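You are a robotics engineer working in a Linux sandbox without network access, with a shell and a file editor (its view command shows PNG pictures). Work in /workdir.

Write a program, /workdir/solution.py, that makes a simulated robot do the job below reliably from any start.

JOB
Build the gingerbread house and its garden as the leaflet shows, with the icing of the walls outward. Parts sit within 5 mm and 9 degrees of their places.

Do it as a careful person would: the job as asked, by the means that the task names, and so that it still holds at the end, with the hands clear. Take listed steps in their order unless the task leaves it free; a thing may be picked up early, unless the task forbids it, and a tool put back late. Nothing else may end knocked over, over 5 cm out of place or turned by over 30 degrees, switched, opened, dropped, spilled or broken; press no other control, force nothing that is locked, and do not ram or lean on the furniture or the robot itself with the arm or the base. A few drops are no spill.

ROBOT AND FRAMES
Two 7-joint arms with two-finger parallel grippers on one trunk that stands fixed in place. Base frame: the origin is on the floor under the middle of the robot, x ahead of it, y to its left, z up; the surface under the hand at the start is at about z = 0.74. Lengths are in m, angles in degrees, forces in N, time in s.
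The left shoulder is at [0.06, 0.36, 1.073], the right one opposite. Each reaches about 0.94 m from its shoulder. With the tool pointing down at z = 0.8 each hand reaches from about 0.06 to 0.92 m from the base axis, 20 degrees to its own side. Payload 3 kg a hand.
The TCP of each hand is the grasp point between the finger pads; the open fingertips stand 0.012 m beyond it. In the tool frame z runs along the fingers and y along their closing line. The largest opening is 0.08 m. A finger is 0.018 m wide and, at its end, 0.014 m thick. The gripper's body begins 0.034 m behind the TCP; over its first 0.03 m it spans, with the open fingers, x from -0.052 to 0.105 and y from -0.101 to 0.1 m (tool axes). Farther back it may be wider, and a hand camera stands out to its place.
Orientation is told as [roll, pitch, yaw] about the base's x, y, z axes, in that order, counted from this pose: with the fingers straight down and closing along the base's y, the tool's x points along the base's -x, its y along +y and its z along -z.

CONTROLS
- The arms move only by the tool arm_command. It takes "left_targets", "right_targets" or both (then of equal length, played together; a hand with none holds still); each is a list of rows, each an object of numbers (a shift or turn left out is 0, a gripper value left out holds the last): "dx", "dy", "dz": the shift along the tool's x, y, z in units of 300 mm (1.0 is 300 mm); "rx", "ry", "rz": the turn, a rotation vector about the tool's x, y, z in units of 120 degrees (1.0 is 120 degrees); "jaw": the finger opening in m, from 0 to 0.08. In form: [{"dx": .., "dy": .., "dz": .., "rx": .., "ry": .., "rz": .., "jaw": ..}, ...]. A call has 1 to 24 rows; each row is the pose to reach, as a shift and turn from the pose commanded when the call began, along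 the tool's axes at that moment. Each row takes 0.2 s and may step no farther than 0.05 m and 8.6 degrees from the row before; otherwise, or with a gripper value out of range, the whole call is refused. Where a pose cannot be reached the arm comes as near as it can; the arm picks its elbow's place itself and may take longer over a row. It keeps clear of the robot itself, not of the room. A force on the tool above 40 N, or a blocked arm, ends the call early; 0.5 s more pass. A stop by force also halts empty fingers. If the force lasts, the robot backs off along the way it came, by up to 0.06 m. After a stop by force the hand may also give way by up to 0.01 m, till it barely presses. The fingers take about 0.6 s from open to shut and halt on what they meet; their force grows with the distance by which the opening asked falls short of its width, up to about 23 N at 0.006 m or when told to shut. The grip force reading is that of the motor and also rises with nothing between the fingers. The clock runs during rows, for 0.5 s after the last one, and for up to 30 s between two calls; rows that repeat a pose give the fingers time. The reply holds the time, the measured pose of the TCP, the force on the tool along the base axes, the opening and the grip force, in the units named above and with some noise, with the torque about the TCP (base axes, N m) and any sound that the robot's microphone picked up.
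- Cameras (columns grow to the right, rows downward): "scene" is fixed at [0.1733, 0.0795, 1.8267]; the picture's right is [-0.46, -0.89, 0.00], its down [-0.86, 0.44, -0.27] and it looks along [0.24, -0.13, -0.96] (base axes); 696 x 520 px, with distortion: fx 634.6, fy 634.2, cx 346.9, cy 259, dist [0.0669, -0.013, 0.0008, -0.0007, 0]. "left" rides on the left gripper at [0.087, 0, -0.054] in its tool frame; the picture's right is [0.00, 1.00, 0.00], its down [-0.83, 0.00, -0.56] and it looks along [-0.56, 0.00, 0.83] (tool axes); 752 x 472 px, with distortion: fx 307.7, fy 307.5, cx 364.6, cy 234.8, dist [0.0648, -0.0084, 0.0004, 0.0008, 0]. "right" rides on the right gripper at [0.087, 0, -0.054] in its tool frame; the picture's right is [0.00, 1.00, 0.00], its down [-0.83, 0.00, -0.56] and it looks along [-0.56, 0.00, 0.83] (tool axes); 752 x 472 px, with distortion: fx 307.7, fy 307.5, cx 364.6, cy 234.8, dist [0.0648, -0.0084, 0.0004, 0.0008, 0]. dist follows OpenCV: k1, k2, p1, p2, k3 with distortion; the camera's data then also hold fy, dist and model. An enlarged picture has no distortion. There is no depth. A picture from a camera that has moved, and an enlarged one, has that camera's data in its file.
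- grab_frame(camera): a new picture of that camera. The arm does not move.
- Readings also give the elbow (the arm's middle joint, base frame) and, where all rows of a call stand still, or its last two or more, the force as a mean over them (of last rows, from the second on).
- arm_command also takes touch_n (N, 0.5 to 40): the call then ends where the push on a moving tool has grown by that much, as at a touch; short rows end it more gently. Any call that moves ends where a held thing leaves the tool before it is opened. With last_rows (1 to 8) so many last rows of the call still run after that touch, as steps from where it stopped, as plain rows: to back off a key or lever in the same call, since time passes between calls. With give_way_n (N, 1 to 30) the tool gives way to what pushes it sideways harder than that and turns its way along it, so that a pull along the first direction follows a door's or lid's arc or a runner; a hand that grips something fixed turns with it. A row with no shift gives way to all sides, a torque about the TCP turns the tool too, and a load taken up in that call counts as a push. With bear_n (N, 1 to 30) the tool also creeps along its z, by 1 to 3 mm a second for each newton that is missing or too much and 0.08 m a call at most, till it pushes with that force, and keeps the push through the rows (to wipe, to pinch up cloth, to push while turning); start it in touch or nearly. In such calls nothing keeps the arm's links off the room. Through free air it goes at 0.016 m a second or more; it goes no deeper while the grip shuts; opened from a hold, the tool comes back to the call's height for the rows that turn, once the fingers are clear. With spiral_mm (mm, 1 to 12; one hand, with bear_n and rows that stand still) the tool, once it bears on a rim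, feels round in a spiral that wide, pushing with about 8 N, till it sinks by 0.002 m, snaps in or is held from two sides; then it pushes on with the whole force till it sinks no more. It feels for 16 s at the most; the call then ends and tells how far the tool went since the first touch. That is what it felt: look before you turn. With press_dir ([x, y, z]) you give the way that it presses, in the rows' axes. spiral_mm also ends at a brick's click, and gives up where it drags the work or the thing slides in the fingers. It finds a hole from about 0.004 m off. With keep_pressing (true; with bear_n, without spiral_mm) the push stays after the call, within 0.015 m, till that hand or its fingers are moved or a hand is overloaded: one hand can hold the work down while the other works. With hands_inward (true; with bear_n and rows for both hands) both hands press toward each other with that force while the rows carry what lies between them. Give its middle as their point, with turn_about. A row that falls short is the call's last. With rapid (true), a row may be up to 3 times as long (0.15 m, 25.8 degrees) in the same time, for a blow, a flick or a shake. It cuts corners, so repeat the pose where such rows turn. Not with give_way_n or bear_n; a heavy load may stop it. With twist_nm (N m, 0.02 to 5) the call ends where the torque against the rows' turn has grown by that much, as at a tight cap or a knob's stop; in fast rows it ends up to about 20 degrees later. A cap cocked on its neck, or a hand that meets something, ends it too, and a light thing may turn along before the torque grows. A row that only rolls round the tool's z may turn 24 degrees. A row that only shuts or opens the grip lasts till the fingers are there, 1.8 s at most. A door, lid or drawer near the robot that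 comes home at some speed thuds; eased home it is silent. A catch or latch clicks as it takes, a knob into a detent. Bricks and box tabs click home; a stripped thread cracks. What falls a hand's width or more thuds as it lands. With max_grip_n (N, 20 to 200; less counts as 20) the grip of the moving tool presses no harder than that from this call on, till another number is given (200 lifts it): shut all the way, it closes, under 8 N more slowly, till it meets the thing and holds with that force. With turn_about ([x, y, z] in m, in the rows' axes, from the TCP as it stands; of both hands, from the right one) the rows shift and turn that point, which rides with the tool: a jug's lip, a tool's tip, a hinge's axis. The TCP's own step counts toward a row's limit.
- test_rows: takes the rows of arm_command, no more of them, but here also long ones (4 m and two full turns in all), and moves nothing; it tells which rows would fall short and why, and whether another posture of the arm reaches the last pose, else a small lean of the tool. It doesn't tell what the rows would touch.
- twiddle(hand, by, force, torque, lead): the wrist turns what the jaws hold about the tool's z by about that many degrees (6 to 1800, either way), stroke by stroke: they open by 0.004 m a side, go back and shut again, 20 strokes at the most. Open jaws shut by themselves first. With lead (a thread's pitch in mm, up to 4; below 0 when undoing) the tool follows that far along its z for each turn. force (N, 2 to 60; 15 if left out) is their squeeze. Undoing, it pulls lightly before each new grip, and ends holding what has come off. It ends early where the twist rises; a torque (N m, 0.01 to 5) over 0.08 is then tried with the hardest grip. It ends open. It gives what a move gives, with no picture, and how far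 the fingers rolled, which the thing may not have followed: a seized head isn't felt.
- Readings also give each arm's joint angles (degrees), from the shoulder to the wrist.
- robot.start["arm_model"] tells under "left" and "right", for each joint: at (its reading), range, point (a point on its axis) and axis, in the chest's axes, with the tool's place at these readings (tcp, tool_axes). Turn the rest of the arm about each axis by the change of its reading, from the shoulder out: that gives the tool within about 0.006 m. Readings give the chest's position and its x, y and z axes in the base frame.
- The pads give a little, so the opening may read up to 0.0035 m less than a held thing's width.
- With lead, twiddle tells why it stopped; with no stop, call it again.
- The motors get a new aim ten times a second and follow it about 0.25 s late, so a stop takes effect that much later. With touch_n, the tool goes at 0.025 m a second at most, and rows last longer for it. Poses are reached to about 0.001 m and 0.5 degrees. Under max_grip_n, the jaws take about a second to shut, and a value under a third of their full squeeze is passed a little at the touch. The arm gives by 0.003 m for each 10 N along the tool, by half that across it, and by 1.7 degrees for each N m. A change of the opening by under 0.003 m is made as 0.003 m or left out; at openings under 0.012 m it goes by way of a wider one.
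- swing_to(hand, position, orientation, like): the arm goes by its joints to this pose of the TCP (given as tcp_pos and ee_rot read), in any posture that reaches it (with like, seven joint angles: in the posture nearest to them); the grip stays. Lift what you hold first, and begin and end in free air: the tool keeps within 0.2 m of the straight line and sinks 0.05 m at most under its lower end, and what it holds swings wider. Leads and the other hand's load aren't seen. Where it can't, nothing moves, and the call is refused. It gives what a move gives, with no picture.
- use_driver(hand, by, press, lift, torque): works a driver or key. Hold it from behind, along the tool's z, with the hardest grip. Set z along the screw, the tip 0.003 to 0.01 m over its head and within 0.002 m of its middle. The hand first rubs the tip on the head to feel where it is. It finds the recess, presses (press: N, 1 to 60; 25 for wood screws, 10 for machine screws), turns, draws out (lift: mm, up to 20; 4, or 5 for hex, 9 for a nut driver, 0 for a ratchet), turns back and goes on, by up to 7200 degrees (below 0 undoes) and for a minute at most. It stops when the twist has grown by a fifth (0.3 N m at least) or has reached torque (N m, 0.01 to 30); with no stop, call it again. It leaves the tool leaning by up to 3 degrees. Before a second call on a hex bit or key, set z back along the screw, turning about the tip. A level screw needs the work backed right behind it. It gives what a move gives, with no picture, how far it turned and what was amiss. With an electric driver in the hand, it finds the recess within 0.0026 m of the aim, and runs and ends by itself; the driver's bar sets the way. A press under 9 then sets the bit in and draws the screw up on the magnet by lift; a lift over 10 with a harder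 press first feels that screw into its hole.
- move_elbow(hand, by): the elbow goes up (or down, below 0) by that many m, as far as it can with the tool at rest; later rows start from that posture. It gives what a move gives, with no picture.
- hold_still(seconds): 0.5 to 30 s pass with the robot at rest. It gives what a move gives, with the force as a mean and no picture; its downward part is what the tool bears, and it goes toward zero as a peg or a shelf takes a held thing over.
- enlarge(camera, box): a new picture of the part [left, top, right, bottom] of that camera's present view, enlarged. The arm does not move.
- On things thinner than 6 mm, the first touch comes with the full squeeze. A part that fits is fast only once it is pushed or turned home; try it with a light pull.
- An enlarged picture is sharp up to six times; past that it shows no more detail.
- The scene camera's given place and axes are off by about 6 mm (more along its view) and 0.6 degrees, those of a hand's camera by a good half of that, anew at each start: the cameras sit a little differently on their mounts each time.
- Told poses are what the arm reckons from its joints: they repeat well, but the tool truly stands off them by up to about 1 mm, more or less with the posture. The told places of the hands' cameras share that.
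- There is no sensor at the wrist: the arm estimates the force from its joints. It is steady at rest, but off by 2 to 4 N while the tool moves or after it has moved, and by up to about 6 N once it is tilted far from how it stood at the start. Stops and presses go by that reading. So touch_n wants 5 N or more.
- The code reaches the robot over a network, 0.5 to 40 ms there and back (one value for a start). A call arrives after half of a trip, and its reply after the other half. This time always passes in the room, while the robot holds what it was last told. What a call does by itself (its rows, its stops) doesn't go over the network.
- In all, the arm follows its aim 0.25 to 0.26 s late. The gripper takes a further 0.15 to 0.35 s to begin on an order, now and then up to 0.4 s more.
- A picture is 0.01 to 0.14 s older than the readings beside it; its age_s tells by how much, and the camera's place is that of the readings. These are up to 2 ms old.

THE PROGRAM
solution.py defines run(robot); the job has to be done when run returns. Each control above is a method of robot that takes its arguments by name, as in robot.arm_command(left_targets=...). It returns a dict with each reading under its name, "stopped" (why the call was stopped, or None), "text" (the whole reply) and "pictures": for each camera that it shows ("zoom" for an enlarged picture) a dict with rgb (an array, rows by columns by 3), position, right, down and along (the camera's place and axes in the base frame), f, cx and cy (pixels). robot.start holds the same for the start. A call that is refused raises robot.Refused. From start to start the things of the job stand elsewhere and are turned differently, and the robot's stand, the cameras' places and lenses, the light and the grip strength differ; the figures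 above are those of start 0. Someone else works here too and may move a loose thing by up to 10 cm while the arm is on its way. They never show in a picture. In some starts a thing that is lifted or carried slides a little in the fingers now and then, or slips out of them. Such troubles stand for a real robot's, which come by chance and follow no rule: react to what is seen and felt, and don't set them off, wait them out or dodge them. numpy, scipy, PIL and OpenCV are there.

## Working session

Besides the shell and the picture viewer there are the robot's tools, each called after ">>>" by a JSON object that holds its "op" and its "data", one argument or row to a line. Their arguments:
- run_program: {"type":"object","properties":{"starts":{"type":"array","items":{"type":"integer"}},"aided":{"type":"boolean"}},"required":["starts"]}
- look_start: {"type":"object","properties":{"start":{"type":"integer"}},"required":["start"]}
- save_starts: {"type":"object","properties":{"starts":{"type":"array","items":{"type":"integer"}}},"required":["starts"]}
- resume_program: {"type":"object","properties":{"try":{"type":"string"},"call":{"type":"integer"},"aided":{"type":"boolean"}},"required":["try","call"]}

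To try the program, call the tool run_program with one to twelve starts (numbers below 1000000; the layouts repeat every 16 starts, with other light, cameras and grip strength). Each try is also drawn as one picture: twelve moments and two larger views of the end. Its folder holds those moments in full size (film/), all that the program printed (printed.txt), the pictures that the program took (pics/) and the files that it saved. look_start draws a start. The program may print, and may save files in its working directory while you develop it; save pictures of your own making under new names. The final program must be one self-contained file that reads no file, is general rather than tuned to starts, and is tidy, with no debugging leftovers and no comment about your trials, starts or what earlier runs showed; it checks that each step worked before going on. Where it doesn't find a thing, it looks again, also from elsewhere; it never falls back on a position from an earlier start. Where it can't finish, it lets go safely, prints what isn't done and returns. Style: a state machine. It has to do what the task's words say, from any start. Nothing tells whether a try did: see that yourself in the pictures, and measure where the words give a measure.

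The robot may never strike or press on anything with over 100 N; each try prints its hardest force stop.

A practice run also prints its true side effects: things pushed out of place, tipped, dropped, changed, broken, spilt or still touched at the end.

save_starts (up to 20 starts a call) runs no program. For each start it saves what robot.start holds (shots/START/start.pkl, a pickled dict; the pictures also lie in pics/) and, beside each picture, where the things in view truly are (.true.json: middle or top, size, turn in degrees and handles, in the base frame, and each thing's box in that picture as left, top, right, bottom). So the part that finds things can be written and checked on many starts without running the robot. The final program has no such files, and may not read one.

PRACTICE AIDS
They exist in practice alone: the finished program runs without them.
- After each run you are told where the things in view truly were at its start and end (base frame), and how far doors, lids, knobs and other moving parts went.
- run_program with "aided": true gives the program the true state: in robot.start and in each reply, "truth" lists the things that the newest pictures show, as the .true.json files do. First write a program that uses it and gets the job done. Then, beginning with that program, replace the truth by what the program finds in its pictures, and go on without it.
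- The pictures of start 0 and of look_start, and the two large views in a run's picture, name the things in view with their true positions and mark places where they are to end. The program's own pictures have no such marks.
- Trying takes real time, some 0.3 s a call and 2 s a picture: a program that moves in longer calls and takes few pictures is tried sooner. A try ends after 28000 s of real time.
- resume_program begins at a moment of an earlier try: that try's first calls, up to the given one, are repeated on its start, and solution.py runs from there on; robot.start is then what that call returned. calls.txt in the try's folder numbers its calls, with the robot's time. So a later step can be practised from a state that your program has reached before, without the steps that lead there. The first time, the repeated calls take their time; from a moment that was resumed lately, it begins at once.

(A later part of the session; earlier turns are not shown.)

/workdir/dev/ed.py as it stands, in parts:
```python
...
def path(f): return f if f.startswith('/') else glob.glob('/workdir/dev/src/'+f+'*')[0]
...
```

```bash
cd /workdir && cat dev/src/70_job.py
```

```text
# ------------------------------------------------------------------------------------------ job

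State = Enum("State", "SURVEY NEXT CHOOSE SEARCH STUDY PLAN DRAG PICK HAND_OVER CARRY ALIGN MEASURE SEAT "
                      "STRAIGHTEN RELEASE VERIFY INSPECT RECOVER LET_GO PARK DONE")


class Job:
    """The state machine.  Each state is a method that returns the next state or raises a Setback.

    Any other error counts as a setback too, so that the job never ends with a part left in the hand.
    """

    PATIENCE = 12
    SLIP_TURNS = (-32, -17, 17, 32)

    def __init__(self, robot):
        self.world = World(Rig(robot))
        self.strategy = Strategy(self.world)
        self.surveyed, self.inspections = False, 0
        # The present step: the part that it needs, and the part that is being moved for it.
        self.step, self.setbacks, self.searches, self.redone = None, 0, 0, 0
        self.needed = self.part = self.last_seen = None
        # The present move: its plan, where the part came from, and how it is being set down.
        self.route = self.origin = self.arm = self.wide = None
        self.stance = self.seat_pose = self.height = self.failed = None
        self.way, self.drift, self.failures, self.seatings, self.measures, self.short = UP, np.eye(4), 0, 0, 0, 0.0
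        self.hold_doubted = self.witnessed = self.base_checked = False

    def run(self):
        state = State.SURVEY
        while state is not State.DONE:
            try:
                state = getattr(self, state.name.lower())()
            except Exception as setback:
                print(f"{self.step.kind.name if self.step else 'table'}, {state.name.lower()}: {setback}")
                self.setbacks, self.failed = self.setbacks + 1, state
                following = State.RECOVER if self.setbacks < self.PATIENCE + 3 else State.LET_GO
                state = {State.LET_GO: State.PARK, State.PARK: State.DONE}.get(state, following)
        for step in self.steps_left():
            print(f"Not done: {step.kind.name}")

    def steps_left(self):
        return [step for step in STEPS if not any(part.step is step for part in self.world.parts)]

    def candidates(self):
        return [part for part in self.world.unbuilt() if part.kind is self.step.kind]

    @property
    def strict(self):
        """Whether a part that is only just within its bounds is still worth seating anew."""
        return self.redone < 4 and self.setbacks < 7

    # Finding out what to do.

    def survey(self):
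        self.world.survey()
        self.surveyed = True
        return State.NEXT

    def next(self):
        left = self.steps_left()
        self.step, self.last_seen = left[0] if left else None, None
        self.setbacks = self.searches = self.redone = 0
        for arm in self.world.arms:
            arm.mishaps = []
        return State.CHOOSE if left else State.INSPECT

    def choose(self):
        """Of the parts that would do for the step, takes the easiest; but first one that is a hindrance."""
        parts = [part for part in self.candidates() if part.pose is not None]
        if self.setbacks >= self.PATIENCE:
            return State.PARK
        if len(parts) < len(self.candidates()) and not (parts and self.searches > 3):
            return State.SEARCH
        goal = self.strategy.goal(self.step)

        def effort(part):
            if norm(part.pose[:3, 3] - goal.pose[:3, 3]) < 45:
                return 0
            plan = self.strategy.direct(part, goal)
            return plan.cost if plan else 99 + part.detours // 3 - part.centre[2] / 100 - part.pose[2, 2]

        self.needed = min(parts, key=effort) if len(parts) > 1 else parts[0]
        self.part = self.strategy.hindrance(self.step, self.needed) or self.needed
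        return State.PLAN if self.part.slab is self.world.rack else State.STUDY

    def search(self):
        """Looks for the step's parts, first where one was last seen and then farther and farther from there."""
        world, from_rack = self.world, any(self.step.kind is kind for kind, _ in RACK_PARTS)
        near = self.last_seen if self.last_seen is not None else (world.rack if from_rack else world.board).centre
        places = [slab.centre + (x, 0, 0) for slab in world.slabs for x in (0, 150, -150)]
        places += [world.board.centre + (0, -170, 0), world.rack.centre + (0, 170, 0)]
        places = [near, *sorted(places, key=lambda place: norm((place - near)[:2]) + 150 * (norm((place - near)[:2]) < 70))]
        self.searches += 1
        if self.searches == 2:
            world.recheck()
        world.sweep(places[(self.searches - 1) % len(places)], world.unbuilt())
        for part in self.candidates():
            if part.pose is None and part.trace is not None:
                world.pry(part)
        if all(part.pose is None for part in self.candidates()):
            raise Setback("not found")
        return State.CHOOSE

    def study(self):
        """Looks closely at the chosen part, to know just how it lies."""
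        world, part = self.world, self.part
        if self.setbacks >= self.PATIENCE:
            return State.PARK
        self.last_seen = part.centre
        views = world.study(part)
        found = world.fit_part(part, views)
        if found.quality < 0.7 and not part.slab:
            other = world.discover(part, views, part.centre, part.shape.radius)
            if other and other.quality > max(found.quality + 0.1, 0.55) and norm(offset(part.pose, other.pose)[:3]) > 25:
                part.pose, self.setbacks = other.pose, self.setbacks + 0.5
                return State.STUDY
            found = other if other and other.quality > found.quality + 0.1 else found
        if found.quality > (0.35 if part.slab else 0.55):
            part.pose = found.pose
            world.face(part, views)
            return State.PLAN
        self.setbacks += 0.5
        if world.recheck():
            return State.CHOOSE
        part.pose, part.slab, self.searches = None, None, 0
        return State.SEARCH

    def plan(self):
        """Plans to bring the part to its place, to set it down in a better way first or to clear what hinders it."""
        part, strategy, due = self.part, self.strategy, self.part is self.needed
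        goal = strategy.goal(next(step for step in self.steps_left() if step.kind is part.kind))
        if due and self.world.in_place(part.pose, self.step, False):
            self.route = None if self.world.in_place(part.pose, self.step, self.strict) else strategy.direct(part, goal)
            if self.route and self.route.cost < 12:
                return State.PICK
            part.slab, part.step = self.world.base, self.step
            return State.NEXT
        self.route = strategy.route(part, goal, None if due else self.needed)
        if self.route:
            drag = self.route.pick.cost + self.setbacks > 11 and part.detours < 3 and strategy.drag(part)
            return State.DRAG if drag and drag.stance.cost < 0 else State.PICK
        if strategy.within_reach(part):
            part.detours += 1
            raise Setback(f"no grip would bring the {part.kind.name} to a free place")
        self.part = strategy.obstacle(part) or part
        return State.DRAG if self.part is part else State.STUDY

    # Moving a part.

    def approach(self, arm, stance, opening):
        """Brings the hand over the part and looks at it once more.  Returns the tool's pose for it, None if it is gone."""
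        world, part = self.world, self.part
        self.arm, self.wide, self.way, self.height, self.last_seen = arm, opening, stance.way, None, part.centre
        arm.mishaps.append(stance.tool)
        arm.grip(opening)
        above = shifted(backed_off(stance.tool, self.way), 35 * self.way)
        joints = arm.chain.follow(stance.joints, above)
        world.bring(arm, above, stance.joints if joints is None else joints)
        view = arm.look(part.centre, part.shape.radius + 15)
        found = fit(part, [view], world.scene(part), (1, 1, 0.3, 0.3, 0.3, 1), (4, 2.5, 1.5), frame(part.centre))
        if found.quality < 0.4 and view.fill(part, world.scene(part))[1] > 0.25:
            self.setbacks += 1
            return None
        return shifted(stance.tool, (found.quality > 0.4) * (moved(found.pose, part.shape.centre) - part.centre))

    def drag(self):
        """Slides a part that lies too tight for a grip to where there is room, with the shut fingers."""
        world, part, drag = self.world, self.part, self.strategy.drag(self.part)
        part.detours += 1
        if not drag:
            raise Setback(f"no grip would do for the {part.kind.name}")
        arm, tool = drag.arm, self.approach(drag.arm, drag.stance, 0)
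        if tool is None:
            return State.STUDY
        arm.move(backed_off(tool, self.way), 5, touch=10)
        arm.move(tool, 2.5, touch=8)
        if drag.push[2]:
            arm.glide(raised(tool, -9), 0.8, touch=5)
            arm.glide(raised(arm.tool, -0.6), 0.6)
        arm.glide(shifted(arm.tool, drag.shift + 5 * drag.push * (1, 1, 0)), 3, touch=11 if drag.push[2] else 7)
        arm.glide(shifted(arm.tool, -4 * drag.push), 2)
        part.pose, self.setbacks = shifted(part.pose, (arm.tool - tool)[:3, 3] * (1, 1, 0)), self.setbacks + 1
        self.open_and_rise()
        world.sweep(part.centre, world.unbuilt())
        return State.CHOOSE

    def grasp(self, arm, hold):
        """Closes the fingers on the part, which then is the arm's load."""
        part = self.part
        arm.pinch(hold.width)
        if not (arm.gripping() and 0.9 * hold.width - 3 < arm.opening < hold.width + 2.5):
            raise Setback(f"the fingers closed to {arm.opening:.0f} mm")
        part.shape = part.kind.shape.squashed(hold.tool[:3, 1], min((arm.opening + 0.3 + arm.squeeze / 50) / hold.width, 1))
        arm.load, arm.held, self.failures, self.seatings, self.drift = part, inverse(hold.tool), 0, 0, np.eye(4)

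    def pick(self):
        """Grips the part and lifts it, unless it only needs to be righted."""
        part, (_, arm, hold, stance, target, relay) = self.part, self.route
        tool = self.approach(arm, stance, hold.width + 2 * stance.gap)
        if tool is None:
            return State.STUDY
        arm.move(backed_off(tool, self.way), 5, touch=10)
        arm.move(tool, 2.5, touch=8)
        self.grasp(arm, hold)
        arm.mishaps.pop()
        self.hold_doubted, self.base_checked = target.depth > 10 and (part.pegged or not part.slab), False
        self.origin = Target(part.pose, part.slab, *((part.kind.depth, RETURN_DROPS) if part.slab else (0, LOOSE_DROPS)))
        if part.kind is LOLLY and target.step and part.slab is target.slab:
            for upright in self.world.relief(part).placings(LOLLY, hold.tool, hold.width, target):
                if norm(offset(arm.tool, upright.tool)) < 20 and not upright.drop:
                    self.stance = upright
                    return State.STRAIGHTEN
        way, part.slab = part.pose[:3, 2] if part.slab and part.kind.depth else self.way, None
        arm.move(shifted(arm.tool, way * 25), 4)
        self.way = UP
        return State.HAND_OVER if relay else State.CARRY

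    def hand_over(self):
        """Holds the part upright in the air, looks how it sits there, and takes it over from above with the other hand."""
        world, part, giver, (offer, posture, onward) = self.world, self.part, self.arm, self.route.relay
        taker, wide = onward.arm, onward.hold.width + 2 * onward.pick.gap
        self.check_hold()
        world.park(taker)
        world.bring(giver, offer, posture)
        self.check_hold()
        taker.grip(wide)
        above = raised(onward.pick.tool, 200)
        joints = taker.chain.follow(onward.pick.joints, above)
        if joints is None or not world.planner(taker).visit([(above, joints)]):
            raise Setback("the hands cannot meet")
        self.refit([taker.look(part.centre, part.shape.radius + 40), giver.look()], range(-75, 76, 15))
        slip = giver.tool @ giver.held @ self.route.hold.tool @ inverse(offer)
        near, tool = slip @ raised(onward.pick.tool, 50), slip @ onward.pick.tool
        hand = np.vstack([moved(body.pose, body.shape.skin) for pose in (near, tool) for body in hand_bodies(pose, wide)])
        room = distance_to(hand_bodies(giver.tool, giver.opening), hand)
        if room < 1.5 or angle(tool[:3, 2], onward.pick.tool[:3, 2]) > 40:
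            self.failures += 5
            raise Setback("the part has slipped too far to be taken over")
        try:
            taker.move(near, 15, touch=12)
            taker.move(tool, 2.5, touch=8)
            self.grasp(taker, onward.hold)
        except Setback:
            taker.grip(wide)
            taker.move(near, 5)
            taker.move(above)
            raise
        slab, pose = world.vacancies(part.kind)[0]
        self.arm, self.route, self.origin = taker, onward, Target(pose, slab, part.kind.depth, RETURN_DROPS)
        giver.load, self.hold_doubted = None, True
        giver.grip(self.wide)
        giver.move(giver.tool @ frame((0, 0, -60)), 5)
        taker.move(raised(taker.tool, 150))
        return State.CARRY

    def check_hold(self):
        if not self.arm.gripping():
            raise Setback("the part slipped out of the fingers")
        self.part.pose = self.drift @ self.arm.tool @ self.arm.held

    def tool_at(self, height, askew=False):
        """Where the tool has to be told to go for the held part to stand at a height over its place."""
        middle = frame(self.seat_pose[:3, 3])
        pose = raised(middle @ frame(rz=askew * self.route.target.turn) @ inverse(middle) @ self.seat_pose, height)
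        return inverse(self.drift) @ pose @ inverse(self.arm.held)

    def carry(self):
        """Brings the part over its place, to where it hangs clear of all round it."""
        world, arm, part, target = self.world, self.arm, self.part, self.route.target
        self.drift, self.measures, self.witnessed = np.eye(4), 0, False
        self.check_hold()
        planner = world.planner(arm)
        placings = planner.relief.placings(part.kind, inverse(arm.held), self.route.hold.width, target)
        self.stance = planner.best_stance(placings)
        if not self.stance:
            self.failures += 5
            raise Setback("the part cannot be set down with this grip")
        self.seat_pose, self.wide = self.stance.tool @ arm.held, self.route.hold.width + 2 * self.stance.gap
        heights = np.arange(target.depth + 12 + 20 * self.hold_doubted, 150, 4)
        poses = np.array([self.tool_at(height, True) @ arm.held for height in heights])
        self.height = heights[np.argmax(planner.relief.clearance(moved(poses, part.kind.shape.skin)) >= 7)]
        above = self.tool_at(self.height, True)
        arm.mishaps.append(self.stance.tool)
        if norm(offset(arm.tool, above)) < 25:
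            arm.move(above, 4, touch=10)
        else:
            joints = arm.chain.follow(self.stance.joints, above)
            world.bring(arm, above, self.stance.joints if joints is None else joints)
        arm.mishaps.pop()
        return State.ALIGN

    # Setting a part down.

    def look_at_place(self):
        """The view from the hand.  On the base, it tells how far the hand truly stands off its told pose."""
        world, view, before = self.world, self.arm.look(), self.world.base.pose
        if self.route.target.slab is world.base and angle(view.origin - self.route.target.mouth, UP) < 70:
            if world.follow(world.base, [view]):
                self.seat_pose = world.base.pose @ inverse(before) @ self.seat_pose
                self.drift = world.anchor(view, self.seat_pose[:3, 3])
            elif not self.base_checked:
                self.base_checked = not world.recheck()
                raise Setback("the base was not seen in its place")
        return view

    def looks_at_place(self):
        """The same, after the view of the other hand if that still stands by as a witness."""
        views = [self.look_at_place()]
        if self.witnessed:
            place = moved(self.seat_pose, self.part.shape.centre)
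            views.insert(0, self.arm.other.look(place, self.part.shape.radius + 55))
            self.world.anchor(views[0], place)
        return views

    def has_turned(self, views, margin):
        """Whether the views show the part to have turned in the fingers, as clearly as the margin asks."""
        self.check_hold()
        part, tool, scene = self.part, self.drift @ self.arm.tool, self.world.scene(self.part)
        believed = fit(part, views, scene, (0.5, 0.4, 0.5, 0.4, 0.6, 0.4), (2.5, 1.5), tool)
        rival = max((fit(Body(part.shape, tool @ frame(ry=turn) @ self.arm.held), views, scene, (1, 0.3, 1, 0.4, 4, 0.4),
                         (5, 3, 1.5), tool) for turn in self.SLIP_TURNS), key=lambda found: found.quality * found.support)
        return (rival.quality > believed.quality + margin and rival.support > (1 + margin) * believed.support + 20 * margin
                and difference(part.kind.shape, rival.pose, part.pose)[1] > 8)

    def refit(self, views, turns):
        """Finds in the views how the held part sits in the fingers; it may have slid, or made one of the turns."""
        self.check_hold()
        arm, part, scene = self.arm, self.part, self.world.scene(self.part)
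        tool = self.drift @ arm.tool
        guesses = [(0, reconsidered(part.kind, part.pose, views, scene)), (0.06, raised(part.pose, -7)),
                   (0.1, raised(part.pose, -14))]
        guesses += [(0.08, tool @ frame(ry=turn) @ arm.held) for turn in turns]
        spread = np.array([2, 0.6, 2, 2.5, 5, 2.5]) * (1 if len(views) > 1 else 0.3)
        fits = [(fit(Body(part.shape, pose), views, scene, spread, (6, 4, 2.5, 1.5), tool), doubt)
                for doubt, pose in guesses]
        found = max(fits, key=lambda pair: pair[0].quality - pair[1] * (1 + 20 / (pair[0].support + 1)))[0]
        if found.quality > 0.35:
            arm.held = inverse(tool) @ found.pose

    def align(self):
        """Checks the part against its place, and lowers it to just over the mouth."""
        depth = self.route.target.depth
        self.check_hold()
        turned_away = self.has_turned([self.look_at_place()], 0.2 if self.measures else 0.08)
        if (turned_away or self.hold_doubted) and self.measures < 2:
            return State.MEASURE
        if self.height < depth + 25 or (self.failures > 1 and not self.route.target.slab):
            return State.SEAT
        self.arm.move(self.tool_at(self.height - 4, True), 3, touch=8)
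        self.height = depth + 12
        self.arm.move(self.tool_at(self.height, True), 2.5, touch=7)
        return State.ALIGN

    def measure(self):
        """Finds how the part sits in the fingers, with the other hand's camera looking at it from the side."""
        world, arm, part = self.world, self.arm, self.part
        self.height = max(self.height, self.route.target.depth + 32)
        arm.move(self.tool_at(self.height, True), 5, touch=10)
        view = self.look_at_place()
        self.check_hold()
        witness = world.planner(arm.other)
        witness.others = np.array([arm.joints, self.stance.joints])
        views = world.examine(part, view, witness)
        self.refit(views, self.SLIP_TURNS)
        self.hold_doubted, self.witnessed, self.measures = False, len(views) > 1, self.measures + 1
        return State.ALIGN

    def seat(self):
        """Lowers the part gently into its place; after two misses, each time a little to another side."""
        arm, target, drop = self.arm, self.route.target, self.stance.drop
        self.seatings += 1
        if self.seatings > 2:
            self.drift = shifted(self.drift, 1.4 * frame(rz=120 * self.seatings)[:3, 0])
        if not target.slab and self.failures:
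            arm.glide(self.tool_at(drop), 1.5, 7)
            return State.RELEASE
        if target.turn:
            arm.move(self.tool_at(self.height - 2), 2, touch=10)
        arm.move(self.tool_at(max(target.depth, drop) + 5), 2, touch=7)
        goal = self.tool_at(drop)
        if not arm.glide(goal, 1.5, 7, self.tool_at(max(target.depth, drop) + 3)) and arm.tool[2, 3] > goal[2, 3] + 2:
            arm.glide(goal, 1.0, 9)
        self.check_hold()
        self.short = arm.tool[2, 3] - goal[2, 3]
        if self.short > np.clip(target.depth - 5.5 - drop, 2.5 if target.slab else 7, 8):
            raise Setback(f"the part was held up {self.short:.0f} mm over its place")
        if target.depth and self.seatings < 4 and self.has_turned(self.looks_at_place(), 0.2):
            raise Setback("the part has turned in the fingers")
        return State.RELEASE

    def straighten(self):
        """Rights the lollipop that leans in its hole, without lifting it."""
        self.seat_pose, self.wide = self.stance.tool @ self.arm.held, self.route.hold.width + 2 * self.stance.gap
        self.short, self.witnessed = 0, False
        self.look_at_place()
        self.arm.move(self.tool_at(0), 1.2, touch=10)
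        self.check_hold()
        return State.RELEASE

    def open_and_rise(self):
        arm = self.arm
        if arm.load:
            arm.load.shape, arm.load = arm.load.kind.shape, None
        arm.grip(self.wide)
        arm.move(backed_off(arm.tool, self.way), 5)
        arm.move(shifted(arm.tool, 35 * self.way), 10)
        self.way = UP

    def release(self):
        """Lets go.  The lollipop is first leaned on the rim of its wide hole, so that it does not topple across it."""
        arm, part, target = self.arm, self.part, self.route.target
        if part.kind is LOLLY and target.step:
            across = unit(np.cross(arm.tool[:3, 1], UP))
            arm.glide(shifted(arm.tool, across * np.copysign(3.3, -across @ self.origin.pose[:3, 2])), 1.2)
        part.pose, part.slab, part.detours = self.seat_pose, target.slab, part.detours + (not target.step)
        self.open_and_rise()
        if target is self.origin:
            self.last_seen, self.searches = self.world.base.centre, 0
            return State.SEARCH
        return State.VERIFY if target.step else State.CHOOSE

    def verify(self):
        """Checks that the part sits in its place: from the hands as they stand and, in any doubt, from the side."""
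        world, part = self.world, self.part
        views = self.looks_at_place()
        part.pose = shifted(self.seat_pose, -self.step.aside * world.base.pose[:3, 0])
        found, bar = world.judge(part, views), 0.6
        if found.quality < bar or self.short > 2 or not world.in_place(found.pose, self.step, True):
            found = world.judge(part, world.examine(part, views[-1]))
            bar = 0.45 if self.short > 2 else 0.2 if part.kind.depth > 10 else 0.38
        if found.quality < bar or not world.in_place(found.pose, self.step, self.strict):
            self.redone += 1
            self.condemn(part, found)
            raise Setback("the part does not sit in its place")
        part.pose, part.step = found.pose, self.step
        return State.NEXT

    def condemn(self, part, found):
        """Takes back the belief that the part is built in."""
        near = norm(found.pose[:3, 3] - part.pose[:3, 3]) < 12 and part.kind.depth > 10
        part.pose, part.slab, part.step = found.pose if found.quality > 0.4 else None, part.slab if near else None, None

    def inspect(self):
        """Looks over the whole house from the top down, and does again what is no longer in its place.

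        A part cannot have moved while one that rests on it is still in its place.
        """
        world = self.world
        self.inspections += 1
        if self.inspections > 4:
            return State.PARK
        points = np.vstack([part.marks[::8] for part in world.parts])
        views = world.views_of(points, world.scene(), 4, (300,), (30, 50), None)
        if not world.follow(world.base, views) and world.recheck():
            return State.INSPECT
        for view in views:
            world.anchor(view, world.base.centre)
        faults = {}
        for part in (part for step in STEPS[::-1] for part in world.parts if part.step is step):
            if any(part.bears(other) for other in world.parts if other not in faults):
                continue
            found, strict = world.judge(part, views), part.kind is LOLLY and self.inspections < 3
            if found.quality < 0.45 or not world.in_place(found.pose, part.step, strict):
                closer = world.examine(part, None)
                found = world.judge(part, closer)
                missing = any(fill < 0.4 and shown > 0.3 for fill, shown in (view.fill(part, world.scene(part))
                                                                             for view in closer))
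                if missing or (found.quality > 0.5 and not world.in_place(found.pose, part.step, strict)):
                    faults[part] = found
        for part, found in faults.items():
            print(f"{part.kind.name}: no longer in its place")
            self.condemn(part, found)
        return State.NEXT if self.steps_left() else State.PARK

    # When things go wrong, and at the end.

    def recover(self):
        """After a setback: tries again with the part if it is still held, or puts it back; else begins the step anew."""
        arm = self.arm
        if not self.surveyed:
            return State.SURVEY if self.setbacks < 3 else State.PARK
        if arm and arm.load and arm.gripping():
            if self.height and norm((arm.tool @ arm.held - self.seat_pose)[:2, 3]) < 15:
                arm.move(raised(arm.tool, max(self.tool_at(self.height)[2, 3] - arm.tool[2, 3], 0)), 3)
            self.hold_doubted = True
            self.failures += {State.HAND_OVER: 3, State.CARRY: 2}.get(self.failed, 1)
            if self.failures >= 5 or (self.setbacks >= self.PATIENCE and self.route.target.step):
                arm.mishaps.append(self.route.pick.tool)
                self.check_hold()
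                tried = self.route.target is self.origin
                self.origin = self.strategy.refuge(arm, self.route.hold.width, self.origin, tried)
                self.route, self.failures, self.seatings = self.route._replace(target=self.origin, relay=None), 0, 0
            return State.HAND_OVER if self.route.relay else State.CARRY
        if arm and arm.load:
            self.part.pose, self.part.slab, self.last_seen, self.searches = None, None, arm.tool[:3, 3], 0
            arm.glide(raised(arm.tool, 5), 5)
            self.open_and_rise()
            return State.SEARCH
        if arm and arm.tool[2, 3] < self.world.table + 160:
            self.open_and_rise()
        return State.CHOOSE if self.step else State.INSPECT

    def let_go(self):
        """Lowers what is still held until it touches something, and leaves it there."""
        if self.arm and self.arm.load:
            self.arm.glide(raised(self.arm.tool, self.world.table + 15 - self.arm.tool[2, 3]), 3, touch=6)
            self.open_and_rise()
        return State.PARK

    def park(self):
        for arm in self.world.arms:
            self.world.park(arm)
        return State.DONE


def run(robot):
    Job(robot).run()
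```

```bash
cd /workdir && cat > dev/lastviews.py <<'E'
import cv2,glob,sys,numpy as np,os
run=sys.argv[1]; out=sys.argv[2]
rows=[]
for s in sys.argv[3:]:
    d=f'/workdir/runs/{run}_start{s}'
    fs=sorted([f for f in glob.glob(d+'/pics/*.png') if 'zoom' not in f and 'scene' not in f],key=lambda g:int(os.path.basename(g).split('_')[0]))[-4:]
    rows.append(np.hstack([cv2.putText(cv2.resize(cv2.imread(f)[60:412,136:616],(480,352)),s+' '+os.path.basename(f),(4,16),0,.55,(0,255,255),2) for f in fs]))
cv2.imwrite(f'/workdir/pics/{out}.png',np.vstack(rows))
E
python dev/lastviews.py 071 a 157 158 159 160 161; python dev/lastviews.py 071 b 162 163 164 165 170
```

```text
(no output)
```

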